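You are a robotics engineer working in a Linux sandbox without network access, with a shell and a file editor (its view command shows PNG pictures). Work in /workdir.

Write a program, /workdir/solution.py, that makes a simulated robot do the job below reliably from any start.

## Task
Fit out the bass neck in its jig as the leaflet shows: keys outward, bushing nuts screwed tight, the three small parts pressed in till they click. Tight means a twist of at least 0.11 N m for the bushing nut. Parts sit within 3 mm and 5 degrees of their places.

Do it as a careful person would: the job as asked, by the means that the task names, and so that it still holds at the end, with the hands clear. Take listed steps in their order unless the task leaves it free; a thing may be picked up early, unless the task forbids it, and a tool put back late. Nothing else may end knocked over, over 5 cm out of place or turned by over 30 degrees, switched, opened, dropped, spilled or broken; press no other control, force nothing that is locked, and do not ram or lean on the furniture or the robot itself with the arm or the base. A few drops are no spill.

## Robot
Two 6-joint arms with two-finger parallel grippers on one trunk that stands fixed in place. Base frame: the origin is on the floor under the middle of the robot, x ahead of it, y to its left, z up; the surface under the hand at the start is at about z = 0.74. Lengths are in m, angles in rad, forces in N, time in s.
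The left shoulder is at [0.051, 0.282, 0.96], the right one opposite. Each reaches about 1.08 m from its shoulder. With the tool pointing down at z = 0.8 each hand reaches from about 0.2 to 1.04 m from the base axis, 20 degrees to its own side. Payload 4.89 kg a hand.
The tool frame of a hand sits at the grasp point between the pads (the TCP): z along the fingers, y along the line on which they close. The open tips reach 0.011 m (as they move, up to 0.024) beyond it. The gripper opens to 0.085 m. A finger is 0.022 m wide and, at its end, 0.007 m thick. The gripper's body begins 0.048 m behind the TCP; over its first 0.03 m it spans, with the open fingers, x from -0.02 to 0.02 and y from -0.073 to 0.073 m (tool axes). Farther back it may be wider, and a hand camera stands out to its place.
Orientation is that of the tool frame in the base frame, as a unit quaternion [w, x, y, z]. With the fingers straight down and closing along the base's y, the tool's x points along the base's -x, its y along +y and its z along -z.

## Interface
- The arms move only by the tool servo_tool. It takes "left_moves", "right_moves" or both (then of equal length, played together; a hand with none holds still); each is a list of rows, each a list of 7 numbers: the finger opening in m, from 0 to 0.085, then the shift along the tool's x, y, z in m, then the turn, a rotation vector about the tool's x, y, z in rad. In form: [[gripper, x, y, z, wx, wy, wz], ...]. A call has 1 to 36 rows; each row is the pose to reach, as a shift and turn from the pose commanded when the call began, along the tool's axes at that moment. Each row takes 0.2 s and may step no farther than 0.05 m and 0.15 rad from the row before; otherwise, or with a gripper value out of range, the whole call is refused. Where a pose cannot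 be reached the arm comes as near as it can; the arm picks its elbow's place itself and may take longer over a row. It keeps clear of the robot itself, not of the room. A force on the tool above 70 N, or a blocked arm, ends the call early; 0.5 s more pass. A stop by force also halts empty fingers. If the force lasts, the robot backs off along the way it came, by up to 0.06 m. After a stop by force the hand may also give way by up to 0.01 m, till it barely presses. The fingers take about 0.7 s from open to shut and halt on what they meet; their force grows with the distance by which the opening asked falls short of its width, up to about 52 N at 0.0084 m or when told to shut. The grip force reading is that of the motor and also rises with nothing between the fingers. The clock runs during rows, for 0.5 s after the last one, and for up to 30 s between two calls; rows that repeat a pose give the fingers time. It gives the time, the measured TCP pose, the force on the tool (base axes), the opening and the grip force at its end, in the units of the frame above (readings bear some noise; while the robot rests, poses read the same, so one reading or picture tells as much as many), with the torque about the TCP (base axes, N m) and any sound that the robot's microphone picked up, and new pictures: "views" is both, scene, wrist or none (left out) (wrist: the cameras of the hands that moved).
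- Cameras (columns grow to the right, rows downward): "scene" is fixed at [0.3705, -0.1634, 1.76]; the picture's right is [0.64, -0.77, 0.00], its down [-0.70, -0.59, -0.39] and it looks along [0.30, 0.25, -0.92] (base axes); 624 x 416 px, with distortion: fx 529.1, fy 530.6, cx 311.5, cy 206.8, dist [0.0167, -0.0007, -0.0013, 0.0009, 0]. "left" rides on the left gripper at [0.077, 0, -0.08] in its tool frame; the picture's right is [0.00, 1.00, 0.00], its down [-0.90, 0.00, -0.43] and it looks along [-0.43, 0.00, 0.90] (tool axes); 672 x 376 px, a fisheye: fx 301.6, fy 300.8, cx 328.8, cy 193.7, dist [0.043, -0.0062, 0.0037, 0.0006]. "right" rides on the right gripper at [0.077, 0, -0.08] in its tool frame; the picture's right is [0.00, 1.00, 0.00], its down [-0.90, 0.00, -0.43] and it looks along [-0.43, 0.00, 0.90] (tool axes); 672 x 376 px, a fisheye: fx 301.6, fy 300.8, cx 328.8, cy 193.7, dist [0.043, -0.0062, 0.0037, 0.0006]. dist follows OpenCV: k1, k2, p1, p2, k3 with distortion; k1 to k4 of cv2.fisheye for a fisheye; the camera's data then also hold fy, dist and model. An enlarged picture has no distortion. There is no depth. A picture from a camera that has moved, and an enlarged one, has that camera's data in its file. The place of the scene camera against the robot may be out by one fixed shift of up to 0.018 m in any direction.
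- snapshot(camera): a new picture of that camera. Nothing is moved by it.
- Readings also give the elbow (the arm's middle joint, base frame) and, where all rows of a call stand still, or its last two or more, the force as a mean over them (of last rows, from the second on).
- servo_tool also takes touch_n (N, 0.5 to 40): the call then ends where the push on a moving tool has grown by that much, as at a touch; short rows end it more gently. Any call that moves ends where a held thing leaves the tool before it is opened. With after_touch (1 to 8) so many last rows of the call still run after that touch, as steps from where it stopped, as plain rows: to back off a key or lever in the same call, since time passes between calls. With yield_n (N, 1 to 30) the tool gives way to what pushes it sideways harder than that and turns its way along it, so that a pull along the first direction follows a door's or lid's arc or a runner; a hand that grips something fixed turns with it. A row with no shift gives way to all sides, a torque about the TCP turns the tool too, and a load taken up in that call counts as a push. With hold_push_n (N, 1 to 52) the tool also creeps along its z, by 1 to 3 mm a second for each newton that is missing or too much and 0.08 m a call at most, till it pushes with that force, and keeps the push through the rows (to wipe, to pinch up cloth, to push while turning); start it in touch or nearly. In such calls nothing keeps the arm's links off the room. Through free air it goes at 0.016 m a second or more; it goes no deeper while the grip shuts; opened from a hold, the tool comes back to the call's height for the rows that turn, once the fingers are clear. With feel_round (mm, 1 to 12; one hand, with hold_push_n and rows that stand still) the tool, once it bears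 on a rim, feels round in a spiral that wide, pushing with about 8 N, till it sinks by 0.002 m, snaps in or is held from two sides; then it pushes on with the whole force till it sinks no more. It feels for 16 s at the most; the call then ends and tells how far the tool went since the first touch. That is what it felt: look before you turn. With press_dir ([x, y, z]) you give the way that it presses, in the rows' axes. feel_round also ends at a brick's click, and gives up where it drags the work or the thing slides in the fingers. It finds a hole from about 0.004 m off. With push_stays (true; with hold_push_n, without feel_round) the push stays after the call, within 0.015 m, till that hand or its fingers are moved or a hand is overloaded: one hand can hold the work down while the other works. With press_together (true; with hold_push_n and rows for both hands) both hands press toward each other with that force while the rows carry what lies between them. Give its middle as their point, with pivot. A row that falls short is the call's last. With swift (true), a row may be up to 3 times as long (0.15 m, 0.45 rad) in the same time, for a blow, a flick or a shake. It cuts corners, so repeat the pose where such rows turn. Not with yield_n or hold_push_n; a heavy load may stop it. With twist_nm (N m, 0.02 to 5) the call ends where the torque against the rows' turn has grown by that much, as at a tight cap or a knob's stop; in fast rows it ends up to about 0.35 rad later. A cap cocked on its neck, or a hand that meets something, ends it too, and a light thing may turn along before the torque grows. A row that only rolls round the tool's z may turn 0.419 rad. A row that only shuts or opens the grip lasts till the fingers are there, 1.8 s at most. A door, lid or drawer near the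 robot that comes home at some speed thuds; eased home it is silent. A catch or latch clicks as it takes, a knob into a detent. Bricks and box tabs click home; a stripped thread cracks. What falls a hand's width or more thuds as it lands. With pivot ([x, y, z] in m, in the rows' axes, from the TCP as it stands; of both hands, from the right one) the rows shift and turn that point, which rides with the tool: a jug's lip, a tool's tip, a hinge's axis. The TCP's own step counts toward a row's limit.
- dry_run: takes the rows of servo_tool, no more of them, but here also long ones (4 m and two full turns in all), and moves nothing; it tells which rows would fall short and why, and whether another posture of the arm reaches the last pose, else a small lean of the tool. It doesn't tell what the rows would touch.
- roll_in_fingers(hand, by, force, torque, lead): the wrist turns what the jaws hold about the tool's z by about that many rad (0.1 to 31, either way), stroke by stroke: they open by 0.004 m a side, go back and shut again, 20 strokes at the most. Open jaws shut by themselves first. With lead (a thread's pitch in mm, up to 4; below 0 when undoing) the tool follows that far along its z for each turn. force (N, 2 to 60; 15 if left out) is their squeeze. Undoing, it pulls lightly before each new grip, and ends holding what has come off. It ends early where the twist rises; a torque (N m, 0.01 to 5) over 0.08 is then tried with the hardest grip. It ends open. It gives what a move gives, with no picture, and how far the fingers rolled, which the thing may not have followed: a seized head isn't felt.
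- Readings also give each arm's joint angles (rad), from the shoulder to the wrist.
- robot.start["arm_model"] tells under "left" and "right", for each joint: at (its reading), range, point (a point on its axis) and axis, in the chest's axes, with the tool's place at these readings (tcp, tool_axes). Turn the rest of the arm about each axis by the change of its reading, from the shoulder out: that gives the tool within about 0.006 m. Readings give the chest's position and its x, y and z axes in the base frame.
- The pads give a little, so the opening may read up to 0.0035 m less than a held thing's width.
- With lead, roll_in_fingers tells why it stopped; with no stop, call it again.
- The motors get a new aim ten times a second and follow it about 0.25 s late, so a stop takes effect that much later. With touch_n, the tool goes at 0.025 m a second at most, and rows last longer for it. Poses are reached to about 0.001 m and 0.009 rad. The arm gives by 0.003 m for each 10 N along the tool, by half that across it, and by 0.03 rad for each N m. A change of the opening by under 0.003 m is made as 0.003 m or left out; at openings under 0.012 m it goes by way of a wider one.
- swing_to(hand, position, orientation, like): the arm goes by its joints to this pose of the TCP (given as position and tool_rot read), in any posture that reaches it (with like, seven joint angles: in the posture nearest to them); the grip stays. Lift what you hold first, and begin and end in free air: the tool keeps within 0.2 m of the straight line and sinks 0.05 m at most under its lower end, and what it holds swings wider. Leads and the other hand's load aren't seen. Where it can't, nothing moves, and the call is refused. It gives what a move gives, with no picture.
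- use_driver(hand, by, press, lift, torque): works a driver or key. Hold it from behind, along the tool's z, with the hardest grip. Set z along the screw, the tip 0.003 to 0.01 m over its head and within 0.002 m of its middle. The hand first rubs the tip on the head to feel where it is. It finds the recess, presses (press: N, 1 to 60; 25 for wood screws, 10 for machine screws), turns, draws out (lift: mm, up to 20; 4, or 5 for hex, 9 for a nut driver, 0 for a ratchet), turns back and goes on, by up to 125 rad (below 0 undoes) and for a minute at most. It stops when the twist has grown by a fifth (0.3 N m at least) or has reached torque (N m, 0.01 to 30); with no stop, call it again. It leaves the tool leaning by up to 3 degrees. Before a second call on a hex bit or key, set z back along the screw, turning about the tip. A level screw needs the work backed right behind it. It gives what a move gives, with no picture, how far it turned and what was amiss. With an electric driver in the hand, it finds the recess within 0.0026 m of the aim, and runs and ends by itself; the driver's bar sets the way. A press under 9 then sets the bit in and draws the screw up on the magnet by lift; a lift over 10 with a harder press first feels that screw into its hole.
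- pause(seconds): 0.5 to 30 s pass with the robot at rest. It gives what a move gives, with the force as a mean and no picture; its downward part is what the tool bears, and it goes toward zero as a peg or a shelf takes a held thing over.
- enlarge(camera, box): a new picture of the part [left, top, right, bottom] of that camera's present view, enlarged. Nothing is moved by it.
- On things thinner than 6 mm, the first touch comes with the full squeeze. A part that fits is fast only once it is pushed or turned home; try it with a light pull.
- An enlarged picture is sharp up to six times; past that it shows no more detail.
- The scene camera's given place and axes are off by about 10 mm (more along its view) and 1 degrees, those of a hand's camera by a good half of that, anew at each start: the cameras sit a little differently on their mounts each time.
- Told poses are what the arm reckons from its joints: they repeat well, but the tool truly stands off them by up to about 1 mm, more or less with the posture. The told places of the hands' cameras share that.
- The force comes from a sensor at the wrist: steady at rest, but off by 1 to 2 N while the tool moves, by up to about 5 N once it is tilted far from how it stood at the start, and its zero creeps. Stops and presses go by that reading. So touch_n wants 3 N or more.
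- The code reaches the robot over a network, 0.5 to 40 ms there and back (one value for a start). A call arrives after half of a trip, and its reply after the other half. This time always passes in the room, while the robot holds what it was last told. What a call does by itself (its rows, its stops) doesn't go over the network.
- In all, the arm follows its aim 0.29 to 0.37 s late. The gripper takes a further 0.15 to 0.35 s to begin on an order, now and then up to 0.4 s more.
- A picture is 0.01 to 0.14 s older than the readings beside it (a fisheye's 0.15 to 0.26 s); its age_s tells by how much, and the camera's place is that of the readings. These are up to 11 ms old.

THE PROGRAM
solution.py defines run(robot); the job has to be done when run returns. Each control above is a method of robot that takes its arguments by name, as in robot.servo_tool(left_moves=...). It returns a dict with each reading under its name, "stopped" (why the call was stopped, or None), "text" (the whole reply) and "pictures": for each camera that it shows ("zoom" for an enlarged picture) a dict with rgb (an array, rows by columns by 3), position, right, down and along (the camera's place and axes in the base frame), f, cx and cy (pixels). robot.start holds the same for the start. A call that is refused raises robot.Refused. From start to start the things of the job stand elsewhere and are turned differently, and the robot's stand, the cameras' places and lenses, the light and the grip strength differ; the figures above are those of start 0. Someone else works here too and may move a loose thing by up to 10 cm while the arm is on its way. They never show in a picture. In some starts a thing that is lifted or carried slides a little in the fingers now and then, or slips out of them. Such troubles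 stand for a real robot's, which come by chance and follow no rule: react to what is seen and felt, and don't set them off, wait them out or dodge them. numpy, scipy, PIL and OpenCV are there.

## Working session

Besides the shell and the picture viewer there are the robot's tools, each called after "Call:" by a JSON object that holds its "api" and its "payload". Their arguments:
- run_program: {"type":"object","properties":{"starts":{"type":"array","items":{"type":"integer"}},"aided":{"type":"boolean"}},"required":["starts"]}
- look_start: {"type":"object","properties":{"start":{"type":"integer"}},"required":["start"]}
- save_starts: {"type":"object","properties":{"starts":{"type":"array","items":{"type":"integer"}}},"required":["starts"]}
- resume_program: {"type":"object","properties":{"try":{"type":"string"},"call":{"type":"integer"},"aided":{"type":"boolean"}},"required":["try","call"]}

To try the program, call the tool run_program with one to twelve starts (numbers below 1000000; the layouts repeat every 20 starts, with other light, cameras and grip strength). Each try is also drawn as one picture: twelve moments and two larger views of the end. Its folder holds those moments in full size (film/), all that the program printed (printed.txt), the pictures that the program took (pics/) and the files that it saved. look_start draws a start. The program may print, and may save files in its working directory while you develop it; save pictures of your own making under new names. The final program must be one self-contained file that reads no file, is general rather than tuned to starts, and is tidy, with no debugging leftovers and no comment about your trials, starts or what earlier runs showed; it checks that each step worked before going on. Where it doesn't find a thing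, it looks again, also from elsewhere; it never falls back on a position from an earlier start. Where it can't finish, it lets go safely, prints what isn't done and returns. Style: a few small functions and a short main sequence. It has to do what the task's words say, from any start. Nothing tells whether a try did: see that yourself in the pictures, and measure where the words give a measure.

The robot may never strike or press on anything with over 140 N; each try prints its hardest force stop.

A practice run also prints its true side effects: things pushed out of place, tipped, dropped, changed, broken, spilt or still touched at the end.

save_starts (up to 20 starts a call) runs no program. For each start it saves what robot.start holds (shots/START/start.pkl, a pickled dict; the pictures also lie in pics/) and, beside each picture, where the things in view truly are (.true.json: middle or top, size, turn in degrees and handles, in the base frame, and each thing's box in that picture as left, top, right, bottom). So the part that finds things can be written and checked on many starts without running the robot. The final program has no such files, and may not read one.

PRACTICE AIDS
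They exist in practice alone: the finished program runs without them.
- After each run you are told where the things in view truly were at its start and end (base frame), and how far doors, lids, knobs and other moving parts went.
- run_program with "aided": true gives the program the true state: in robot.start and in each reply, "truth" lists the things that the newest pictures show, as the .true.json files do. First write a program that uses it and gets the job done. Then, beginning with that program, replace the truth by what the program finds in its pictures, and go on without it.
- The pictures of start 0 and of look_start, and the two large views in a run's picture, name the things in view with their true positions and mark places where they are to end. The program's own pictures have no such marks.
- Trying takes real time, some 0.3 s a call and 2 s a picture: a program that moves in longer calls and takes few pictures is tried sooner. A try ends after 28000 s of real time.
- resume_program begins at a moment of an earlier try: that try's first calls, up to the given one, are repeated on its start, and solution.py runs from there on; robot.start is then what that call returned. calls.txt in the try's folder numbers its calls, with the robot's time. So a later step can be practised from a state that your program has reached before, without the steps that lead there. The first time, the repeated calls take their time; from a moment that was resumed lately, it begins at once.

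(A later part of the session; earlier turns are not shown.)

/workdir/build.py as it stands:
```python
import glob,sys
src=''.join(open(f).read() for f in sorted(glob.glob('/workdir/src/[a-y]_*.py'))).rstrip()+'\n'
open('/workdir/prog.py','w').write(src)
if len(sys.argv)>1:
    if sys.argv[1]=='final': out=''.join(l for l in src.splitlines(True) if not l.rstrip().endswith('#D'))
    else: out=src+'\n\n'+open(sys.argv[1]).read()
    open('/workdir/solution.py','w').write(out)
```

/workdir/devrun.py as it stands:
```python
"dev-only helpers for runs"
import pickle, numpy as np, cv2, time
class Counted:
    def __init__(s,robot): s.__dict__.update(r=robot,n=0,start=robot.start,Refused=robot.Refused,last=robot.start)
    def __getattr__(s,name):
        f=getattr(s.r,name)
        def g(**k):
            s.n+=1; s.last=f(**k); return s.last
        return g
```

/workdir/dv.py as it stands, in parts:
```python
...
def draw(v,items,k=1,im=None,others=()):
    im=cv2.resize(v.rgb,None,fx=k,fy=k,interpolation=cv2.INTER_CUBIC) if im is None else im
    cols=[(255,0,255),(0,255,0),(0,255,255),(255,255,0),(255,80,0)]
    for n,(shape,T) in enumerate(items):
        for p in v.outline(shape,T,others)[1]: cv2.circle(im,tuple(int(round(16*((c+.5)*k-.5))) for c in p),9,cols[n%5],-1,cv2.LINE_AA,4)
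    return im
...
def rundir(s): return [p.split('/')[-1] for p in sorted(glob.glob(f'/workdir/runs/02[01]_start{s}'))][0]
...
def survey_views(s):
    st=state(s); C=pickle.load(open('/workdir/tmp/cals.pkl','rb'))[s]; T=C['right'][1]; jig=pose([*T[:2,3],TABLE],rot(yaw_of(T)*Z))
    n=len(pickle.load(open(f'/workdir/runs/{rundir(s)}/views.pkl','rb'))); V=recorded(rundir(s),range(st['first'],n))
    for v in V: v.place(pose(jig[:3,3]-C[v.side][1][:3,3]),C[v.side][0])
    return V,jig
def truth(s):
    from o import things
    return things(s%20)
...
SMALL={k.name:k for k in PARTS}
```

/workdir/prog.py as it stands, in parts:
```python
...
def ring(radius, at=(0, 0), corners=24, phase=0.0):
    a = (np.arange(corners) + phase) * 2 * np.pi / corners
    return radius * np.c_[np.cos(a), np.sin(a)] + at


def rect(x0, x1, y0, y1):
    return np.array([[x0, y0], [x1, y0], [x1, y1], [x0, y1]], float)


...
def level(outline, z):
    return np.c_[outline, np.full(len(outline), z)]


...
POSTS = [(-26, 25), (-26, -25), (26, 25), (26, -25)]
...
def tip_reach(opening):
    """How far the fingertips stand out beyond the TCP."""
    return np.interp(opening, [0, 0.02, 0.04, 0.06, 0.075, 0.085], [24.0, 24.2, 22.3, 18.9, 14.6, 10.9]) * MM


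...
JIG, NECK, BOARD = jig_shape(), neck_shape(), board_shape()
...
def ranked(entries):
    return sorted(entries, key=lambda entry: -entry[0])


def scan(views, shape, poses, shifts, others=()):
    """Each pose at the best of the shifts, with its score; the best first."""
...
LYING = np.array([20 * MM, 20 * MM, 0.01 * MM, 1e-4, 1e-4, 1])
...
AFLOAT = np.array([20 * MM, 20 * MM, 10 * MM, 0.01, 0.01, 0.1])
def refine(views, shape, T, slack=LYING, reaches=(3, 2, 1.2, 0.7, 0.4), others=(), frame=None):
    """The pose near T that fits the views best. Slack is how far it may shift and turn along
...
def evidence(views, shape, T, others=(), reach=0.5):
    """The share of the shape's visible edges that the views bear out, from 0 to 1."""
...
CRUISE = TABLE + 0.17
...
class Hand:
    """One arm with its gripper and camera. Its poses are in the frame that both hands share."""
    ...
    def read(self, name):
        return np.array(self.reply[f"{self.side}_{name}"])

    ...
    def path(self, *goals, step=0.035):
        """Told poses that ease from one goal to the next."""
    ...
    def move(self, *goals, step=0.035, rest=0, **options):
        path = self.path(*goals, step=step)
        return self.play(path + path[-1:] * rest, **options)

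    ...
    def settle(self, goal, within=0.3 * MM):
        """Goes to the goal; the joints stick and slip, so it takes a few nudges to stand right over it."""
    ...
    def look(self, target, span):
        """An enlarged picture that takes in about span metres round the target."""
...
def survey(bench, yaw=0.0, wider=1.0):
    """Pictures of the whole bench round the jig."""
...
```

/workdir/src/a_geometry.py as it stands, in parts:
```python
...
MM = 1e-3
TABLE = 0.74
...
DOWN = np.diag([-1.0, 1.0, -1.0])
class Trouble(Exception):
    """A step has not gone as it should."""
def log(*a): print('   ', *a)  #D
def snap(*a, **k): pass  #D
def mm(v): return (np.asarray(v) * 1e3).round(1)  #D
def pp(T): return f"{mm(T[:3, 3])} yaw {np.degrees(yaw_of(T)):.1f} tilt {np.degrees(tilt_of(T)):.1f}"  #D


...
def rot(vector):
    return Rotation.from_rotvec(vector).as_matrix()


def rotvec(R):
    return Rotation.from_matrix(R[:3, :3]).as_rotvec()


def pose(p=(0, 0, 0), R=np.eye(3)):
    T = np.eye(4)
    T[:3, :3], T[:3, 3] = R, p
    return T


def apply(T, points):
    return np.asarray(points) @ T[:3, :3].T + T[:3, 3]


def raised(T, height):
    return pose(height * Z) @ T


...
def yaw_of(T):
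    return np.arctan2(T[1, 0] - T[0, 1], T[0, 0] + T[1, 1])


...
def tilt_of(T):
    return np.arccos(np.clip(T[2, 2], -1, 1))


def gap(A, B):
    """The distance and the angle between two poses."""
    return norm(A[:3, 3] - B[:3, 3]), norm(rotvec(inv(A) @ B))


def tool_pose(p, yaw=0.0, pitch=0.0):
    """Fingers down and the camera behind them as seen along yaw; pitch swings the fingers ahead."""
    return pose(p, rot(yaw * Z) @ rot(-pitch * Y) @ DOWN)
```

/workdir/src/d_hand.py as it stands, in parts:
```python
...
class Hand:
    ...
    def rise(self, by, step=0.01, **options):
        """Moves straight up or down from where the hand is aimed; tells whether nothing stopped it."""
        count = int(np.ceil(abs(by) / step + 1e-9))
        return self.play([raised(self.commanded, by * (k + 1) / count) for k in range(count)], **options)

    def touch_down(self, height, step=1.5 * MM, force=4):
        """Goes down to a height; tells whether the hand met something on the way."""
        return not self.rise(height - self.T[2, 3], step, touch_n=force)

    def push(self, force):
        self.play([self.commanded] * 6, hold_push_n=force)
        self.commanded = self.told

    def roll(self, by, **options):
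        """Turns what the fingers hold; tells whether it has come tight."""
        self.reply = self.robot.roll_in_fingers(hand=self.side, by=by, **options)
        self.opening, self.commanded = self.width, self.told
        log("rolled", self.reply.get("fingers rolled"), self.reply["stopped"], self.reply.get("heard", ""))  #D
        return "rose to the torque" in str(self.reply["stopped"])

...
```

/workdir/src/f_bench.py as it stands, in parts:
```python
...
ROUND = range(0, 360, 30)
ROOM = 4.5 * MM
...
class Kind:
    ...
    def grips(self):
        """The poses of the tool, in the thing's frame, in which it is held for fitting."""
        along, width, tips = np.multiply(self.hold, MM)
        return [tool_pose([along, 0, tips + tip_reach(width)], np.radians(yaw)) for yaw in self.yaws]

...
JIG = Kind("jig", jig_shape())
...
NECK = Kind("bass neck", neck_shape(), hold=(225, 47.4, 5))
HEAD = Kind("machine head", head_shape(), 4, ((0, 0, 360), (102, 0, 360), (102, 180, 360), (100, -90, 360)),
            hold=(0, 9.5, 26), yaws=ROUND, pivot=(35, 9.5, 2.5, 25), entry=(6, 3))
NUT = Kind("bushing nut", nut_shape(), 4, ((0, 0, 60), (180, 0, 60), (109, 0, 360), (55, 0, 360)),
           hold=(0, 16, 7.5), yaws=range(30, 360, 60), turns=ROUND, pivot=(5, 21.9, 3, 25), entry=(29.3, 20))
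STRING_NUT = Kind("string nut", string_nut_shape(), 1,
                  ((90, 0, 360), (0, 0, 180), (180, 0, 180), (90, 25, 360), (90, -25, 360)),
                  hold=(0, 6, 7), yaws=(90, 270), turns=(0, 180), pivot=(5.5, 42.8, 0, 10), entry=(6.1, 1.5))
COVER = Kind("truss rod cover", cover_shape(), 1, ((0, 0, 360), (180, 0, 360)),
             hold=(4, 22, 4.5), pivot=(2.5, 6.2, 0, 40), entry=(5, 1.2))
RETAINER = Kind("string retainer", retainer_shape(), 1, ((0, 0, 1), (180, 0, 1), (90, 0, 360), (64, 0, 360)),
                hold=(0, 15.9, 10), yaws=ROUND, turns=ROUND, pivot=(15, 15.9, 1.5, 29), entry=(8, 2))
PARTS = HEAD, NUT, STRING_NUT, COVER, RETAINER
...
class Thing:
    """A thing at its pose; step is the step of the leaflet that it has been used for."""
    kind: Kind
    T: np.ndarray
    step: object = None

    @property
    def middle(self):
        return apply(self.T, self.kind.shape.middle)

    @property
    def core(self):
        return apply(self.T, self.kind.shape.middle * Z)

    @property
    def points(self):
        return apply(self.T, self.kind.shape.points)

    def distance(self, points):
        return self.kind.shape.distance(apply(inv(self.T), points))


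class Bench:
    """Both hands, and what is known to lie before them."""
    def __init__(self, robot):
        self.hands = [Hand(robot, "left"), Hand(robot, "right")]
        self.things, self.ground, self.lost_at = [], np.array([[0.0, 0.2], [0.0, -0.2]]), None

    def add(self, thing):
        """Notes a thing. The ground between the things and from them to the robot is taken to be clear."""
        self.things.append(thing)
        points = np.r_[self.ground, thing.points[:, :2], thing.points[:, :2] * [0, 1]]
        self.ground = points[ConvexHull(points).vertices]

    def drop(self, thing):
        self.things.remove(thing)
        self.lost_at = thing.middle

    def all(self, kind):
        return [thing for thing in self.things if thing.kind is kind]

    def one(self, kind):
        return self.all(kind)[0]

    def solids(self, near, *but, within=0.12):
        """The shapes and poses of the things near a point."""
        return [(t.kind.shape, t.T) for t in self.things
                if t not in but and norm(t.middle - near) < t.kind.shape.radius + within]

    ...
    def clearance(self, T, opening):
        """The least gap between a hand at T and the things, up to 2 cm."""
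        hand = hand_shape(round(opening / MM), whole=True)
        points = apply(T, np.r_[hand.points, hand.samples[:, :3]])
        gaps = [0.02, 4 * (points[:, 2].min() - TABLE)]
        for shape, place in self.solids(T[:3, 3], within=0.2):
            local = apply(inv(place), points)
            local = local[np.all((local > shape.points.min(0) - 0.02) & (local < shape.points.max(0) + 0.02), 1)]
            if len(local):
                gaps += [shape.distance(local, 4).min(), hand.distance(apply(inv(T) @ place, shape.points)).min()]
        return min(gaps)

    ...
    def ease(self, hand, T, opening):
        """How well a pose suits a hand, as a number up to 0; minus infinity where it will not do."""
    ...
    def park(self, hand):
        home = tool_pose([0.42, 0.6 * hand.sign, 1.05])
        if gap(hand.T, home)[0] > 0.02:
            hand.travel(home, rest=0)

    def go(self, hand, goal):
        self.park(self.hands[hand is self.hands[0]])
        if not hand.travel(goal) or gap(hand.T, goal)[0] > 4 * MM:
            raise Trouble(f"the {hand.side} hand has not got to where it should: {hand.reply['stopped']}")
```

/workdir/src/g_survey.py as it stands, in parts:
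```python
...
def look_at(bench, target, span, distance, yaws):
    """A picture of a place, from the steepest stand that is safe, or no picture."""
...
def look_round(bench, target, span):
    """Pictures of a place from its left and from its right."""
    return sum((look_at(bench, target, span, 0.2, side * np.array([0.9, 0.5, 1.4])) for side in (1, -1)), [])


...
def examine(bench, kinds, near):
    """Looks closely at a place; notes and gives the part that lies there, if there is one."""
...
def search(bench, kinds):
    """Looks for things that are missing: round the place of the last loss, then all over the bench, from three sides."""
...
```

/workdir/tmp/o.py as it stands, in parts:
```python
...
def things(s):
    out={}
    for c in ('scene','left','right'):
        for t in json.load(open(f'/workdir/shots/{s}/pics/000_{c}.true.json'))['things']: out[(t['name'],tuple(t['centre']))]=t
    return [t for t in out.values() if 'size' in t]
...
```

```bash
cd /workdir && cat > src/h_handle.py <<'E'
# ---------------------------------------------------------------- handling

CAMERA_UP, CAMERA_DOWN = np.radians([-62, 43])


@dataclass
class Load:
    """A held thing, whose own pose is still that at which it was taken, its width and its pose in the tool's frame."""
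    thing: Thing
    width: float
    held: np.ndarray


def best(options, trouble):
    """The rest of the option with the greatest merit."""
    options = ranked(option for option in options if option[0] > -np.inf)
    if not options:
        raise Trouble(trouble)
    log("merit", f"{options[0][0]:.2f} of", len(options))  #D
    return options[0][1:]


def look_between(hand, kind, T):
    """A picture of the part of a thing that lies at the fingertips of a tool at T."""
    return hand.look(apply(T, 0.02 * Z), min(0.2, 3 * kind.shape.radius + 0.04))


def holds_still(hand):
    return abs(hand.width - hand.load.width) < 3 * MM


def pick(bench, hand, thing, grip, width, low=False):
    """Takes a thing with the tool at the pose grip in its frame; low is a light grip close over the top that it lies on."""
    kind, others = thing.kind, bench.solids(thing.middle, thing)
    hand.opening = width + 2 * ROOM
    bench.go(hand, raised(thing.T @ grip, 0.045))
    view = look_between(hand, kind, thing.T @ grip)
    found = refine([view], kind.shape, thing.T, LYING, (2, 1.2, 0.7, 0.4), others)
    log("pick", hand.side, kind.name, view.n, f"e {evidence([view], kind.shape, found, others):.2f}", mm(apply(found, kind.shape.middle) - thing.middle), f"yaw {np.degrees(yaw_of(thing.T @ grip @ pose(R=DOWN))):.0f}")  #D
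    snap("pick", [view], [(kind.shape, found)])  #D
    if evidence([view], kind.shape, found, others) < 0.4:
        raise Trouble(f"the {kind.name} is not where it was")
    thing.T, T = found, found @ grip
    hand.settle(raised(T, 0.04), within=1 * MM)
    touched = hand.touch_down(T[2, 3] + 4 * MM, step=5 * MM)
    if not touched:
        hand.settle(raised(T, 4 * MM), within=0.5 * MM)
        touched = hand.touch_down(T[2, 3] - 3 * MM * low)
    log("  down", touched, mm(hand.T[:3, 3] - T[:3, 3]))  #D
    if touched and hand.T[2, 3] > T[2, 3] + 2 * MM:
        raise Trouble(f"the fingers land on something at the {kind.name}")
    if touched:
        hand.rise(tip_reach(width) - tip_reach(hand.opening) + 0.4 * MM)
    hand.grip(width - 5 * MM if low else 0)
    held = inv(grip)
    held[[0, 2], 3] = (inv(hand.T) @ thing.T)[[0, 2], 3]
    hand.load = Load(thing, width, held)
    log("  grip", mm(hand.width), "of", mm(width), hand.read("grip_force"), hand.read("contact_force"), mm(hand.T[:3, 3] - T[:3, 3]))  #D
    bench.drop(thing)
    if not (holds_still(hand) and hand.rise(0.03) and holds_still(hand)):
        raise Trouble(f"the {kind.name} is not in the hand")


def carry(bench, hand, goal):
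    """Brings the load to a pose. Where the neck has to be turned round, that is done in front of the jig."""
    goal = goal @ inv(hand.load.held)
    if hand.load.thing.kind is NECK and gap(hand.T, goal)[1] > 0.5:
        place = [bench.one(JIG).T[0, 3] - 0.07, goal[1, 3], CRUISE]
        for T in (hand.T, goal):
            bench.go(hand, pose(place, T[:3, :3]))
    bench.go(hand, goal)
    if not holds_still(hand):
        raise Trouble(f"the {hand.load.thing.kind.name} has slipped out")


def release(hand, room=ROOM):
    hand.grip(hand.load.width + 2 * room)
    hand.load = None
    hand.rise(0.04)


def resting_places(bench, hand, pitch):
    """Poses of the tool, at a pitch, in which its load is down on a free part of the bench, with their merits."""
    load, jig = hand.load, bench.one(JIG).T[:3, 3]
    places = np.array([[max(0.34, jig[0] - x), jig[1] - y, TABLE + 0.01]
                       for x in (0.14, 0.19, 0.24) for y in np.arange(-0.15, 0.46, 0.05)])
    room = np.min([thing.distance(places) for thing in bench.things], axis=0).clip(0, 0.08)
    worth = 30 * room - norm(places - hand.T[:3, 3], axis=1)
    tips = level(rect(-0.011, 0.011, 0, 0), tip_reach(load.width))
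    points = np.r_[apply(load.held, load.thing.kind.shape.points), tips]
    for k, yaw in product(np.argsort(-worth)[:8], np.radians(ROUND)):
        T = tool_pose((0, 0, 0), yaw, pitch)
        T[:3, 3] = [*(places[k] - apply(T @ load.held, load.thing.kind.shape.middle))[:2], TABLE - apply(T, points)[:, 2].min()]
        top_away = (T @ load.held)[0, 2]
        yield worth[k] - 0.5 * top_away + bench.ease(hand, raised(T, 2 * MM), load.width + 4 * ROOM), T


def set_down(bench, hand, pitch=0.0):
    """Lays the load down: the neck where it came from, a part on a free place."""
    load = hand.load
    if load.thing.kind is not NECK:
        load.thing.T = best(resting_places(bench, hand, pitch), "there is no free place on the bench")[0] @ load.held
    carry(bench, hand, raised(load.thing.T, 0.025))
    hand.touch_down(hand.T[2, 3] - 0.018, step=5 * MM) or hand.touch_down(hand.T[2, 3] - 0.012)
    log("set down", pp(load.thing.T), mm(hand.T[:3, 3] - (load.thing.T @ inv(load.held))[:3, 3]), f"yaw {np.degrees(yaw_of(hand.T @ pose(R=DOWN))):.0f} pitch {np.degrees(pitch):.0f}")  #D
    snap("down", [look_between(hand, load.thing.kind, hand.T)], [(load.thing.kind.shape, hand.T @ load.held)])  #D
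    release(hand, 2 * ROOM)
    bench.add(load.thing)


def turning_holds(thing):
    """Ways to take a part that does not stand by a leaning hand, and to turn it toward upright."""
    tilt, up = tilt_of(thing.T), thing.T[:3, 2]
    (along, width, depth), lean = np.multiply(thing.kind.pivot[:3], MM), np.radians(thing.kind.pivot[3])
    point = apply(thing.T, along * Z)
    height = point[2] - thing.points[:, 2].min() - 0.5 * MM
    aside = max(-6 * MM, 11 * MM - (height - depth * np.cos(lean)) / np.sin(lean))
    inverted = tilt > 2.8
    tops = np.arctan2(*thing.T[1::-1, 0]) + np.radians([*thing.kind.turns, 180]) if inverted else [np.arctan2(up[1], up[0])]
    for top, side in product(tops, (1, -1)):
        T = tool_pose(point, top + np.pi * (side > 0), side * lean) @ pose([-side * aside, 0, depth - tip_reach(width)])
        pitch = np.clip(side * (lean - tilt), CAMERA_UP, CAMERA_DOWN)
        left = tilt - abs(pitch - side * lean)
        if abs(T[:3, 1] @ thing.T[:3, :3]).max() > 0.98 and left < 0.45 or inverted:
            yield 4 - left, T, width, pitch


def holds(thing):
    """Ways to take a part and lay it down elsewhere: their worth, the tool's pose, the width and the last pitch."""
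    if tilt_of(thing.T) < 0.25:
        return [(0, thing.T @ grip, thing.kind.hold[1] * MM, 0) for grip in thing.kind.grips()]
    up = thing.T[:3, 2] * [1, 1, 0] if tilt_of(thing.T) < 2.8 else thing.T[:3, 0]
    extent = (thing.points - thing.middle) @ up / norm(up)
    place = thing.middle + up / norm(up) * (extent.max() + extent.min()) / 2 + (tip_reach(np.ptp(extent)) - 2 * MM) * Z
    pinches = [(0, tool_pose(place, np.arctan2(up[1], up[0]) + a), np.ptp(extent), 0) for a in (np.pi / 2, -np.pi / 2)]
    return [*turning_holds(thing), *pinches]


def hold_options(bench, thing):
    return [(worth + bench.ease(hand, T, width + 2 * ROOM), hand, T, width, pitch)
            for hand in bench.hands for worth, T, width, pitch in holds(thing)]


def shift(bench, thing):
    """Brings a part to a free place, and nearer to upright if it can."""
    hand, T, width, pitch = best(hold_options(bench, thing), f"the {thing.kind.name} is out of the fingers' reach")
    pick(bench, hand, thing, inv(thing.T) @ T, width, low=pitch != 0)
    set_down(bench, hand, pitch)


def let_go(bench):
    """Frees the hands after trouble, and lifts them."""
    for hand in bench.hands:
        if hand.load and not holds_still(hand):
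            bench.lost_at = hand.T[:3, 3]
            hand.grip(max(hand.width, hand.load.width) + 2 * ROOM)
            hand.load = None
        hand.rise(max(0.001, CRUISE - hand.T[2, 3]))
        if hand.load:
            set_down(bench, hand, np.arcsin(-hand.T[2, 0]))


E
cat > src/i_fit.py <<'E'
# ---------------------------------------------------------------- fitting

TIGHT = 0.16
MISSES = np.r_[np.zeros((2, 2)), ring(0.8, corners=4), ring(1.6, corners=4)] * MM


def look_again(bench, thing):
    """The thing as it lies now, or None if it has gone."""
    bench.drop(thing)
    if thing.kind is not NECK:
        return examine(bench, [thing.kind], thing.core)
    views = sum((look_at(bench, apply(thing.T, [x, 0, 0.02]), 0.25, 0.22, [0]) for x in (0.02, 0.2, 0.38)), [])
    others = bench.solids(thing.middle, within=0.3)
    T = refine(views, NECK.shape, thing.T, AFLOAT, (4, 3, 2, 1, 0.6, 0.4), others)
    log("neck", f"{evidence(views, NECK.shape, T, others):.2f}", pp(T), [v.n for v in views])  #D
    if evidence(views, NECK.shape, T, others) < 0.5:
        return None
    bench.add(Thing(NECK, T))
    return bench.one(NECK)


def fitting_options(bench, thing, seat):
    """Ways to take an upright thing to a seat: their merit, the hand, the grip, and the turn about the seat's axis."""
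    opening = thing.kind.hold[1] * MM + 2 * ROOM
    turns = [pose(R=rot(turn * Z)) for turn in np.radians(thing.kind.turns)]
    for hand, grip in product(bench.hands, thing.kind.grips()):
        taking = bench.ease(hand, thing.T @ grip, opening)
        for turn in turns if taking > -np.inf else ():
            yield taking + bench.ease(hand, raised(seat @ turn @ grip, 4 * MM), opening), hand, grip, turn


def fetch(bench, step):
    """Takes a loose thing of the step's kind in the hold for fitting; gives the hand and the seat in the base's frame."""
    kind, seat = step.kind, bench.one(step.base).T @ step.seat
    for _ in range(7):
        search(bench, [kind])
        loose = [thing for thing in bench.all(kind) if not thing.step]
        if not loose:
            raise Trouble(f"no loose {kind.name} is found")
        thing = look_again(bench, min(loose, key=lambda thing: norm(thing.middle - bench.lost_at)))
        if not thing:
            continue
        options = list(fitting_options(bench, thing, seat)) if tilt_of(thing.T) < 0.25 else []
        if kind is NECK or any(option[0] > -np.inf for option in options):
            hand, grip, turn = best(options, "the neck is out of the fingers' reach")
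            pick(bench, hand, thing, grip, kind.hold[1] * MM)
            return hand, step.seat @ turn
        shift(bench, thing)
    raise Trouble(f"the {kind.name} does not come to stand")


def base_in_view(bench, view, base, near, held=()):
    """The pose of the base as one picture shows it round a point."""
    slack = np.array([2 * MM, 2 * MM, 0.01 * MM, 1e-4, 1e-4, 0.005])
    others = [*bench.solids(near, base), *held]
    return refine([view], base.kind.shape, base.T, slack, (1.5, 1, 0.6, 0.4), others, frame=pose(near))


def sight(bench, hand, base, seat):
    """Measures the load, which may have slid, and the base in one picture; gives the tool's pose that seats the load."""
    kind, tool = hand.load.thing.kind, hand.T
    view, pads, T = look_between(hand, kind, tool), tool @ pose(0.016 * Z), tool @ hand.load.held
    slack = np.array([3 * MM, 0.5 * MM, (2 if kind is NECK else 0.01) * MM, 0.01, 0.015, 0.05])
    tipped = [pads @ pose(R=rot(pitch * Y)) @ inv(pads) @ T for pitch in np.arange(-0.4, 0.41, 0.05)]
    slid = scan([view], kind.shape, tipped, np.arange(-0.012, 0.012, 0.5 * MM)[:, None] * tool[:3, 0])[:3]
    fits = [refine([view], kind.shape, U, slack, (1, 0.7, 0.4, 0.3), frame=pads) for _, U in [(0, T), *slid]]
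    sure, T = ranked((evidence([view], kind.shape, U, reach=0.3) - 0.05 * (U is not fits[0]), U) for U in fits)[0]
    log("sight", view.n, [round(evidence([view], kind.shape, U, reach=0.3), 2) for U in fits], mm((inv(tool) @ T)[:3, 3] - hand.load.held[:3, 3]), mm(rotvec(inv(tool) @ T @ inv(hand.load.held))), end="")  #D
    if sure < 0.3 or not holds_still(hand):
        raise Trouble(f"the {kind.name} is not seen in the hand")
    hand.load.held = inv(tool) @ T
    found = base_in_view(bench, view, base, tool[:3, 3], [(kind.shape, T)])
    log("base", mm(apply(found @ inv(base.T), tool[:3, 3]) - tool[:3, 3]), f"{evidence([view], base.kind.shape, found, [(kind.shape, T)]):.2f}")  #D
    snap("sight", [view], [(kind.shape, T), (base.kind.shape, found)])  #D
    return found @ seat @ inv(hand.load.held)


def feel_rim(bench, hand, base, seat):
    """Sets the load on the rim beside its seat, and learns from that how far it stands out of the fingers."""
    rim = hand.load.thing.kind.entry[0] * MM
    beside = pose(base.T[:3, :3] @ [-3.5 * MM, 3.5 * MM, 0]) @ raised(sight(bench, hand, base, seat), rim)
    hand.settle(raised(beside, 0.014), within=0.6 * MM)
    if not (hand.touch_down(beside[2, 3] + 3 * MM, step=4 * MM) or hand.touch_down(beside[2, 3] - 4 * MM)):
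        raise Trouble(f"the {hand.load.thing.kind.name} does not meet the rim")
    log("rim", mm(hand.T[:3, 3] - beside[:3, 3]), hand.read("contact_force"))  #D
    hand.load.held = inv(hand.T) @ raised(hand.T @ hand.load.held, beside[2, 3] - hand.T[2, 3])


def insert(bench, step):
    """Fetches a part, puts it into its seat and lets go of it."""
    hand, seat = fetch(bench, step)
    base, thing = bench.one(step.base), hand.load.thing
    rim, sink = np.multiply(step.kind.entry, MM)
    carry(bench, hand, raised(base.T @ seat, rim + 0.02))
    feel_rim(bench, hand, base, seat)
    for miss in MISSES:
        hand.rise(8 * MM)
        goal = sight(bench, hand, base, seat) @ pose([*miss, 0])
        hand.settle(raised(goal, rim + 2 * MM))
        hand.touch_down(goal[2, 3] - 2 * MM)
        if hand.T[2, 3] < goal[2, 3] + rim - 0.6 * MM:
            hand.push(8)
        log("in", mm(hand.T[:3, 3] - goal[:3, 3]), hand.read("contact_force"))  #D
        if hand.T[2, 3] < goal[2, 3] + rim - sink and holds_still(hand):
            thing.T, thing.step, thing.hand, thing.grip = base.T @ seat, step, hand, inv(hand.load.held)
            release(hand)
            bench.add(thing)
            return thing
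    raise Trouble(f"the {step.kind.name} does not go in")


def inspect(bench, thing):
    """Looks at a part that has been put in; gives its seat as its hand reckons it, and how high it stands over that."""
    hand, base, shape = thing.hand, bench.one(thing.step.base), thing.kind.shape
    hand.opening = thing.kind.hold[1] * MM + 2 * ROOM
    bench.go(hand, raised(thing.T @ thing.grip, 0.04))
    view, others = look_between(hand, thing.kind, thing.T @ thing.grip), bench.solids(thing.middle, thing)
    seat = base_in_view(bench, view, base, thing.middle) @ inv(base.T) @ thing.T
    turned = [seat @ pose(R=rot(turn * Z)) for turn in (np.arange(0, 1, 0.1) if thing.kind is NUT else [0])]
    T = scan([view], shape, turned, np.arange(-2, 9, 0.5)[:, None] * MM * Z, others)[0][1]
    T = refine([view], shape, T, np.array([0.4 * MM, 0.4 * MM, 3 * MM, 0.03, 0.03, 0.1]), (1, 0.6, 0.4), others)
    log("inspect", view.n, pp(inv(seat) @ T), f"{evidence([view], shape, T, others):.2f}")  #D
    snap("inspect", [view], [(shape, T)])  #D
    if evidence([view], shape, T, others) < 0.4:
        bench.drop(thing)
        raise Trouble(f"the {thing.kind.name} is not in its seat")
    return seat, T[2, 3] - seat[2, 3]


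def set_head(bench, step):
    head = bench.used_for(step) or insert(bench, step)
    if inspect(bench, head)[1] > 2.5 * MM:
        bench.drop(head)
        raise Trouble("the machine head is not down in its pocket")


def screw_nut(bench, step):
    nut = bench.used_for(step) or insert(bench, step)
    seat, height = inspect(bench, nut)
    hand, goal = nut.hand, seat @ nut.grip
    hand.settle(raised(goal, 0.036))
    hand.touch_down(goal[2, 3] + max(height, 2 * MM), step=4 * MM)
    for _ in range(6):
        hand.settle(pose([*goal[:2, 3], min(hand.T[2, 3], goal[2, 3] + max(height, 2 * MM))], hand.T[:3, :3]))
        tight, height = hand.roll(31, lead=1.0, torque=TIGHT), 3 * MM
        if tight:
            break
    hand.rise(0.04)
    if inspect(bench, nut)[1] > 1.8 * MM or not tight:
        raise Trouble("the bushing nut has not come down tight")


def press_in(bench, step):
    """Presses with shut fingers, harder and harder, till the part clicks."""
    part = bench.used_for(step) or insert(bench, step)
    hand, (seat, height) = part.hand, inspect(bench, part)
    aside = bench.one(NECK).T[:3, 0] * -4 * MM * (step.kind is STRING_NUT)
    top = apply(seat, step.kind.shape.points[:, 2].max() * Z) + aside
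    home = pose(top + tip_reach(0) * Z, seat[:3, :3] @ tool_pose((0, 0, 0), yaw_of(part.grip @ pose(R=DOWN)))[:3, :3])
    hand.heard = ""
    hand.grip(0)
    hand.settle(raised(home, max(height, 0) + 6 * MM))
    hand.touch_down(home[2, 3] - 2 * MM)
    for force in (20, 35, 52, 52):
        if "snap" not in hand.heard:
            hand.push(force)
            log("push", force, mm(hand.T[:3, 3] - home[:3, 3]), hand.read("contact_force"))  #D
    hand.rise(0.03)
    if inspect(bench, part)[1] > (2 if "snap" in hand.heard else 0.5) * MM:
        raise Trouble(f"the {step.kind.name} has not clicked home")


def clear_way(bench, neck):
    """Shifts the loose parts that the neck, once it is laid, would rest on or keep the fingers from."""
    for _ in range(8):
        loose = [thing for thing in bench.things if thing.kind in PARTS and not thing.step]
        near = [thing for thing in loose if neck.distance([thing.middle]) < 0.06]
        bench.things.append(neck)
        blocked = [t for t in near if neck.distance(t.points).min() < 4 * MM or ranked(hold_options(bench, t))[0][0] < -0.6]
        bench.things.remove(neck)
        if not blocked:
            return
        thing = look_again(bench, blocked[0])
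        if thing:
            shift(bench, thing)
        search(bench, PARTS)
    raise Trouble("the neck's place does not come clear")


def lay_neck(bench, step):
    jig = bench.one(JIG)
    seat = jig.T @ step.seat
    search(bench, PARTS)
    clear_way(bench, Thing(NECK, seat))
    hand, _ = fetch(bench, step)
    neck = hand.load.thing
    carry(bench, hand, raised(seat, 0.06))
    for miss in 2 * MISSES[:6]:
        hand.move(raised(sight(bench, hand, jig, step.seat), 0.05), step=0.02, rest=2)
        goal = sight(bench, hand, jig, step.seat) @ pose([*miss, 0])
        hand.settle(raised(goal, 0.045))
        hand.touch_down(goal[2, 3] - 3 * MM, step=4 * MM, force=6)
        log("neck in", mm(hand.T[:3, 3] - goal[:3, 3]), hand.read("contact_force"), hand.read("wrist_torque"))  #D
        if hand.T[2, 3] < goal[2, 3] + 3 * MM:
            break
        hand.rise(goal[2, 3] + 0.07 - hand.T[2, 3])
    else:
        raise Trouble("the neck does not go over the posts")
    release(hand)
    neck.T = seat
    bench.add(neck)
    neck = look_again(bench, neck)
    if not neck or gap(neck.T, seat)[0] > 2.5 * MM or gap(neck.T, seat)[1] > 0.015:
        raise Trouble("the neck does not lie in its place")
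    neck.T, neck.step = pose([*neck.T[:2, 3], seat[2, 3]], rot(yaw_of(neck.T) * Z)), step


# ---------------------------------------------------------------- the leaflet

@dataclass(eq=False)
class Step:
    """Something to do with a thing of a kind, whose seat is a pose in the frame of the base."""
    do: object
    kind: Kind
    base: Kind
    seat: np.ndarray


def seat_at(x, y, z, yaw=0):
    return pose(np.array([x, y, z]) * MM, rot(np.radians(yaw) * Z))


LEAFLET = [
    *(Step(set_head, HEAD, JIG, seat_at(x, y, 18, 180 * (y < 0))) for x, y in POSTS),
    Step(lay_neck, NECK, JIG, seat_at(0, 0, 32)),
    *(Step(screw_nut, NUT, NECK, seat_at(x, y, 9.7)) for x, y in POSTS),
    Step(press_in, STRING_NUT, NECK, seat_at(108.5, 0, 14.3)),
    Step(press_in, COVER, NECK, seat_at(81, 0, 9.3)),
    Step(press_in, RETAINER, NECK, seat_at(52, 0, 6.3)),
]


def persist(bench, do, *args, tries=5):
    """Does something, and after trouble frees the hands and does it again."""
    for left in range(tries, 0, -1):
        try:
            if left < tries:
                let_go(bench)
            return do(bench, *args)
        except (Trouble, bench.refused) as trouble:
            print(f"Trouble: {trouble}")
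    raise Trouble("giving up")


def run(robot):
    bench, todo = Bench(robot), list(LEAFLET)
    try:
        persist(bench, take_stock, tries=2)
        while todo:
            persist(bench, todo[0].do, todo[0])
            todo.pop(0)
        print("The neck is fitted out.")
    except Trouble:
        print("Not done:", ", ".join(step.kind.name for step in todo))
    persist(bench, let_go)
    for hand in bench.hands:
        bench.park(hand)
E
python3 - <<'E'
s=open('/workdir/src/f_bench.py').read()
s=s.replace('''    """A thing at its pose; step is the step of the leaflet that it has been used for."""
    kind: Kind
    T: np.ndarray
    step: object = None
''','''    """A thing at its pose. Once it is in its seat, it tells the step, the hand and the grip that put it there."""
    kind: Kind
    T: np.ndarray
    step: object = None
    hand: Hand = None
    grip: np.ndarray = None
''')
s=s.replace('''        self.hands = [Hand(robot, "left"), Hand(robot, "right")]
''','''        self.hands, self.refused = [Hand(robot, "left"), Hand(robot, "right")], robot.Refused
''')
s=s.replace('''    def solids(self''','''    def used_for(self, step):
        return next((thing for thing in self.things if thing.step is step), None)

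    def solids(self''')
open('/workdir/src/f_bench.py','w').write(s)
s=open('/workdir/src/a_geometry.py').read()
s=s.replace("def log(*a): print('   ', *a)  #D","def log(*a, **k): print('   ', *a, **k)  #D")
open('/workdir/src/a_geometry.py','w').write(s)
s=open('/workdir/src/i_fit.py').read()
s=s.replace("key=lambda thing: norm(thing.middle - bench.lost_at)))","key=lambda thing: norm(thing.middle - seat[:3, 3])))")
open('/workdir/src/i_fit.py','w').write(s)
E
python3 build.py && python3 -c "import prog" && wc -l prog.py
```

```text
1422 prog.py
```

```bash
cd /workdir && cat > dev_common.py <<'E'
import sys, pickle, time, json, os; sys.path.insert(0,'/workdir')
from devrun import Counted
from dv import sheet, draw, cut
cv2.setNumThreads(1)
KINDS={k.name:k for k in (JIG,BOARD,NECK,*PARTS)}
def save_state(b,done):
    n=b.hands[0].robot.n
    pickle.dump(dict(done=done,n=n,ground=b.ground,lost_at=b.lost_at,start=START[0],hands=[{k:v for k,v in h.__dict__.items() if k not in('robot','load','reply')}|dict(reply={k:v for k,v in h.reply.items() if k not in('pictures','truth')}) for h in b.hands],
        things=[(t.kind.name,t.T,t.step and LEAFLET.index(t.step),t.hand and b.hands.index(t.hand),t.grip) for t in b.things]),open(f'state{done:02d}.pkl','wb'))
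    print(f'== state {done} at call {n}, real {time.time()-T0:.0f} s, cpu {time.process_time():.0f} s',flush=True)
def load_state(robot,path):
    d=pickle.load(open(f'/workdir/runs/{path}.pkl','rb')); b=Bench.__new__(Bench); b.hands=[]; robot.start=START[0]=d['start']; robot.n=d['n']
    for q in d['hands']:
        h=Hand.__new__(Hand); h.__dict__.update(q); h.robot=robot; h.load=None; b.hands.append(h)
    b.things=[Thing(KINDS[n],T,None if s is None else LEAFLET[s],None if h is None else b.hands[h],g) for n,T,s,h,g in d['things']]
    b.ground,b.lost_at,b.refused=d['ground'],d['lost_at'],robot.Refused
    return b,d['done']
START=[None]; T0=time.time()
def snap(name,views,items,others=()):
    for v in views: cv2.imwrite(f'd{v.n:03d}_{name}.jpg',draw(v,items,others=others)[...,::-1])
def log(*a,**k): print('   ',*a,**k,flush=True)
REC=[]
_look=Hand.look
def _rec(self,target,span):
    v=_look(self,target,span); v.side=self.side
    cv2.imwrite(f'v{len(REC):03d}.png',v.rgb[...,::-1],[cv2.IMWRITE_PNG_COMPRESSION,1])
    REC.append(dict(f=v.f,centre=v.centre,told_tool=v.told_tool,on_tool=v.on_tool,width=self.width,world=self.world,mount=self.mount,side=self.side,target=np.array(target),span=span,call=self.robot.n))
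    v.n=len(REC)-1; pickle.dump(REC,open('views.pkl','wb')); return v
Hand.look=_rec
def only_put(bench,step):
    inspect(bench,bench.used_for(step) or insert(bench,step))
def dev_run(robot,resume=None,steps=range(12),roll=True):
    robot=Counted(robot)
    if not roll:
        for s in LEAFLET:
            if s.kind is NUT: s.do=only_put
    try:
        if resume: b,done=load_state(robot,resume)
        else:
            START[0]={k:v for k,v in robot.start.items() if k!='truth'}
            b,done=Bench(robot),0; persist(b,take_stock,tries=2); save_state(b,0)
        for k in steps:
            if k<done: continue
            print('-- step',k,LEAFLET[k].kind.name,flush=True); persist(b,LEAFLET[k].do,LEAFLET[k]); save_state(b,k+1)
    except Trouble as t: print('NOT DONE',t)
    persist(b,let_go)
    for h in b.hands: b.park(h)
E
cat > mk.sh <<'E'
#!/bin/bash
# usage: mk.sh "args of dev_run"
cd /workdir; printf 'exec(open("/workdir/dev_common.py").read())\ndef run(robot): dev_run(robot,%s)\n' "$1" > dev_tail.py; python3 build.py dev_tail.py; python3 -c "import prog"
E
chmod +x mk.sh; sed -i 's/Thing(JIG_KIND,J,True),Thing(NECK_KIND,B\[.bass neck.\]),Thing(BOARD_KIND,B\[.parts board.\])\]; return b/Thing(JIG,J),Thing(NECK,B["bass neck"]),Thing(BOARD,B["parts board"])]; return b/' dv.py
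cat > t17.py <<'E'
"offline planning check on the 20 layouts"
from dv import *
import prog
from multiprocessing import Pool
D=pickle.load(open('tmp/ident.pkl','rb'))
class R:
    Refused=Exception
def mk(s):
    r=R(); r.start=pickle.load(open(f'runs/{rundir(s)}/start.pkl','rb')); b=Bench(r); V,J=survey_views(s); B=pickle.load(open('tmp/bigs.pkl','rb'))[s]
    b.add(Thing(JIG,J)); return b,B
def parts(s):
    for t in truth(s):
        if t['name'] in SMALL:
            k=SMALL[t['name']]; q=[o for o in D[s] if o[0]==k.name and norm(apply(o[3],k.shape.middle)-t['centre'])<.005]
            if q: yield Thing(k,max(q,key=lambda o:o[1]+o[2])[3])
            else:
                Rr=rot(np.radians(t['yaw'])*Z)@rot(np.radians(t['tilt'])*Y); yield Thing(k,pose(np.array(t['centre'])-Rr@k.shape.middle,Rr))
def one(s):
    b,B=mk(s); out=[]; t0=time.time()
    class Hs: pass
    got=[]
    b.go=lambda h,T:got.append((h.side[0],T))
    for h in b.hands: h.look=lambda t,sp:1
    n=len(survey(b,b.one(JIG).T[:3,3]+[-.03,-.14,.01],(.3,.5),0)); leans=[np.degrees(tilt_of(T@pose(R=DOWN))) for _,T in got]
    out.append(f'{s} survey {n} steep {sum(l<10 for l in leans)} maxx {max(T[0,3] for _,T in got)-b.one(JIG).T[0,3]:.2f}')
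    b.add(Thing(NECK,B['bass neck'])); b.add(Thing(BOARD,B['parts board'])); P=list(parts(s)); few=[]
    for t in P:
        got.clear(); n=len(look_round(b,t.core,.1))
        if n<2 or max(np.degrees(tilt_of(T@pose(R=DOWN))) for _,T in got)>10: few.append((t.kind.name[:3],n,[round(np.degrees(tilt_of(T@pose(R=DOWN)))+12) for _,T in got]))
    out.append(str(few))
    for t in P: b.add(t)
    for st in LEAFLET:
        seat=b.one(st.base).T@st.seat; t=min([t for t in b.all(st.kind) if not t.step],key=lambda t:norm(t.middle-seat[:3,3]))
        if st.kind is NECK:
            neck=Thing(NECK,seat); near=[u for u in b.things if u.kind in PARTS and not u.step and neck.distance([u.middle])<.06]; b.things.append(neck)
            out.append('near'+str([(u.kind.name[:3],int(neck.distance(u.points).min()*1e3),round(float(ranked(hold_options(b,u))[0][0]),1)) for u in near])); b.things.remove(neck)
        if tilt_of(t.T)>.25:
            o=ranked(hold_options(b,t))[0]; out.append(f'TURN({t.kind.name[:3]} {np.degrees(tilt_of(t.T)):.0f} {o[1].side[0]} {o[0]:.1f} {np.degrees(o[4]):.0f})')
            o[1].load=Load(t,o[3],inv(o[2])@t.T); b.things.remove(t); m,T=ranked(resting_places(b,o[1],o[4]))[0]; out.append(f'down {m:.1f}'); b.add(t)
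            t.T=pose([*(T@o[1].load.held)[:2,3],TABLE],rot(yaw_of(T@o[1].load.held)*Z))
        o=ranked(fitting_options(b,t,seat)); out.append(f'{st.kind.name[:3]} {o[0][1].side[0]}{o[0][0]:.1f}' if o else f'{st.kind.name} NONE')
        t.T,t.step=seat,st
    print(*out,f'{time.time()-t0:.0f}s',flush=True)
if __name__=='__main__':
    cv2.setNumThreads(1); Pool(2).map(one,[int(a) for a in sys.argv[1:]] or range(20,40),1)
E
python3 t17.py 20 21
```

```text
20 survey 28 steep 21 maxx 0.08 [('str', 2, [31, 31])] mac l-0.0 mac l-0.0 mac r-0.2 mac r-0.1 near[] bas r-0.2 bus l-0.4 bus l-0.4 bus l-0.4 bus l-1.0 TURN(str 91 l 1.4 -62) down 2.2 str l-0.3 tru l-0.4 str l-0.1 3s
21 survey 28 steep 21 maxx 0.08 [('mac', 2, [31, 45]), ('str', 1, [45]), ('tru', 2, [31, 45])] mac l-0.1 mac l-0.2 mac r-0.1 mac r-0.2 near[('bus', 36, -0.4)] bas r-0.2 bus l-0.4 bus l-0.4 bushing nut NONE bus l-0.5 TURN(str 93 l 2.2 -62) down 2.2 str l-0.3 tru l-0.3 str r-0.2 3s
```

```bash
cd /workdir && sed -i 's/hand.distance(apply(inv(T) @ place, shape.points)).min()\]/hand.distance(apply(inv(T) @ place, shape.points), 4).min()]/' src/f_bench.py && python3 build.py && python3 t17.py | sort -n
```

```text
20 survey 28 steep 21 maxx 0.08 [('str', 2, [31, 31])] mac l-0.0 mac l-0.0 mac r-0.2 mac r-0.1 near[] bas r-0.2 bus l-0.0 bus l-0.0 bus l-0.0 bus l-0.6 TURN(str 91 l 1.4 -62) down 2.2 str l-0.3 tru l-0.3 str l-0.1 3s
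21 survey 28 steep 21 maxx 0.08 [('mac', 2, [31, 45]), ('str', 1, [45]), ('tru', 2, [31, 45])] mac l-0.1 mac l-0.2 mac r-0.1 mac r-0.2 near[('bus', 36, -0.0)] bas r-0.2 bus l-0.0 bus l-0.0 bushing nut NONE bus l-0.1 TURN(str 93 l 2.2 -62) down 2.2 str l-0.3 tru l-0.2 str r-0.2 3s
22 survey 28 steep 21 maxx 0.08 [('bus', 2, [17, 31]), ('str', 2, [31, 45])] mac l-0.1 mac l-0.0 mac r-0.1 mac r-0.2 near[('str', 12, -inf)] bas r-0.3 bus l-0.0 bus l-0.7 bus l-0.0 bus l-0.6 TURN(str 93 l -inf -62) down 2.2 str l-0.3 tru r-0.3 str l-0.3 3s
23 survey 28 steep 21 maxx 0.08 [] mac l-0.1 mac r-0.1 mac r-0.1 mac l-0.2 near[('bus', 37, -0.0), ('bus', 3, -inf)] bas r-0.3 bushing nut NONE bus l-0.0 bushing nut NONE bus l-0.0 TURN(str 179 l 2.1 -62) down 2.6 str l-0.3 tru l-0.3 str r-0.0 3s
24 survey 28 steep 21 maxx 0.08 [('bus', 2, [31, 31])] mac l-0.0 mac l-0.1 mac r-0.1 mac r-0.2 near[('tru', 11, -inf)] bas r-0.2 bus l-0.0 bus l-0.0 bus l-0.0 bus l-0.0 TURN(str 90 r 3.3 -62) down 2.1 str l-0.3 truss rod cover NONE str r-0.2 3s
25 survey 28 steep 21 maxx 0.08 [('str', 2, [45, 45]), ('tru', 2, [31, 45])] mac r-0.1 mac r-0.1 mac l-0.3 mac r-0.1 near[('bus', 3, -inf), ('bus', 3, -inf)] bas r-0.2 bushing nut NONE TURN(bus 180 l 2.1 -62) down 2.4 bus l-0.0 bushing nut NONE bus l-0.0 TURN(str 94 l 2.9 -62) down 2.1 str r-0.4 tru l-0.3 str l-0.0 4s
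26 survey 28 steep 21 maxx 0.08 [('bus', 2, [31, 31]), ('str', 2, [31, 45])] mac l-0.2 mac l-0.2 mac r-0.2 mac r-0.0 near[('bus', 48, -0.0)] bas r-0.2 bus l-0.0 bus l-0.0 bus l-0.1 bushing nut NONE TURN(str 89 l 3.5 -62) down 2.2 str l-0.3 tru l-0.3 str l-0.2 4s
27 survey 28 steep 21 maxx 0.08 [('str', 2, [31, 45])] mac l-0.0 mac l-0.1 mac l-0.1 mac l-0.1 near[('tru', 41, -0.0)] bas r-0.2 bus l-0.0 bus r-0.3 bus l-0.0 bus l-0.0 TURN(str 89 l 1.4 -62) down 2.2 str r-0.4 tru r-0.3 str r-0.3 3s
28 survey 28 steep 21 maxx 0.08 [('mac', 2, [17, 31]), ('tru', 2, [45, 45])] mac l-0.0 mac r-0.0 mac r-0.1 mac r-0.1 near[] bas r-0.3 bus l-0.0 bus l-0.0 bus l-0.1 bus l-0.0 TURN(str 95 r 3.4 -62) down 2.2 str l-0.4 tru l-1.2 str r-0.0 4s
29 survey 28 steep 21 maxx 0.08 [('bus', 2, [45, 45]), ('str', 2, [45, 45]), ('tru', 2, [31, 31]), ('str', 2, [45, 45])] mac l-0.0 mac l-0.1 mac l-0.2 mac r-0.1 near[('bus', 38, -0.0)] bas r-0.2 bus l-0.0 bus l-0.0 bus l-0.0 bus l-0.1 TURN(str 90 l -0.7 0) down 2.5 str l-0.3 tru l-0.2 str l-0.2 3s
30 survey 28 steep 21 maxx 0.08 [('bus', 2, [31, 45]), ('bus', 2, [31, 31])] mac l-0.1 mac r-0.1 mac r-0.0 mac r-0.0 near[('bus', 35, -0.0)] bas r-0.3 bus l-0.0 bus l-0.0 bus l-0.0 bus l-0.4 TURN(str 90 r 3.5 -62) down 2.3 str r-0.3 tru l-0.3 str l-0.0 4s
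31 survey 28 steep 21 maxx 0.08 [('bus', 2, [31, 31])] mac r-0.1 mac r-0.0 mac r-0.1 machine head NONE near[('bus', 39, -inf)] bas r-0.3 bushing nut NONE bus l-0.0 bus l-0.0 bus l-0.1 TURN(str 90 l 3.7 -62) down 2.1 str r-0.3 tru l-0.3 str r-0.0 4s
32 survey 28 steep 21 maxx 0.08 [('bus', 2, [31, 31]), ('tru', 2, [45, 45]), ('str', 2, [45, 45])] mac l-0.0 mac l-0.0 mac l-0.1 mac r-0.2 near[('bus', 33, 2.2), ('bus', 3, -inf)] bas r-0.2 TURN(bus 177 l 2.2 -62) down 2.6 bus l-0.0 bus l-0.0 bus l-0.0 bushing nut NONE TURN(str 89 l 3.6 -62) down 2.2 str l-0.3 tru l-0.9 str l-0.2 3s
33 survey 28 steep 21 maxx 0.08 [('bus', 2, [31, 45]), ('tru', 2, [17, 31]), ('str', 2, [45, 45])] mac l-0.0 mac r-0.1 mac r-0.1 mac r-0.2 near[] bas r-0.2 bus l-0.0 bus l-0.0 bus l-0.0 bus l-0.0 TURN(str 90 l 3.7 -62) down 2.2 str l-0.3 tru r-0.3 str l-0.2 3s
34 survey 28 steep 21 maxx 0.08 [('bus', 2, [17, 31]), ('tru', 2, [45, 45])] mac r-0.1 mac r-0.0 mac r-0.1 mac r-0.0 near[('bus', 3, -inf)] bas r-0.3 bus l-0.5 TURN(bus 112 l -inf -62) down 2.2 bus l-0.0 bushing nut NONE bus r-0.0 TURN(str 90 r 3.3 -62) down 2.2 str r-0.3 tru l-1.0 str r-0.0 4s
35 survey 28 steep 21 maxx 0.08 [('bus', 2, [31, 31])] mac r-0.1 mac r-0.0 mac r-0.0 mac r-0.0 near[('bus', 3, -inf)] bas r-0.3 TURN(bus 112 l -1.3 0) down 2.4 bus l-0.0 bus r-0.0 bushing nut NONE bus l-0.1 TURN(str 87 r 3.7 -62) down 2.3 str l-0.5 tru r-0.3 str l-0.0 4s
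36 survey 28 steep 21 maxx 0.08 [] mac l-0.1 mac l-0.1 mac l-0.2 mac r-0.1 near[('bus', 45, -0.7)] bas r-0.2 bus l-0.7 bus l-0.0 bus l-0.0 bus l-0.1 TURN(str 87 l 3.7 -62) down 2.1 str l-0.3 tru l-0.3 str r-0.3 3s
37 survey 28 steep 21 maxx 0.08 [('mac', 2, [31, 31])] mac l-0.0 mac r-0.1 mac r-0.0 mac r-0.1 near[('bus', 3, -inf), ('str', 26, 3.4)] bas r-0.2 bus l-0.0 bus l-0.0 bushing nut NONE bus l-0.0 TURN(str 85 r 3.4 -62) down 2.1 str r-0.3 tru l-0.3 str l-0.0 4s
38 survey 28 steep 21 maxx 0.08 [('bus', 2, [45, 45]), ('bus', 2, [31, 31]), ('bus', 2, [31, 31]), ('tru', 2, [45, 45])] mac l-0.0 mac l-0.1 mac r-0.1 mac r-0.1 near[('str', 20, -inf)] bas r-0.2 bus l-0.0 bus l-0.0 bus l-0.0 bus l-0.1 TURN(str 171 l -inf -62) down 2.5 str r-0.3 tru l-1.0 str l-0.0 4s
39 survey 28 steep 21 maxx 0.08 [('bus', 2, [31, 45]), ('bus', 2, [31, 45]), ('str', 2, [31, 31])] mac l-0.0 mac l-0.1 mac r-0.2 mac r-0.0 near[('bus', 19, -inf), ('tru', 11, -inf)] bas r-0.2 TURN(bus 59 l -inf -34) down 2.0 bus l-0.0 bus l-0.0 bus l-0.1 bus l-0.0 TURN(str 93 l -inf 0) down 2.5 str r-0.3 truss rod cover NONE str l-0.0 5s
```

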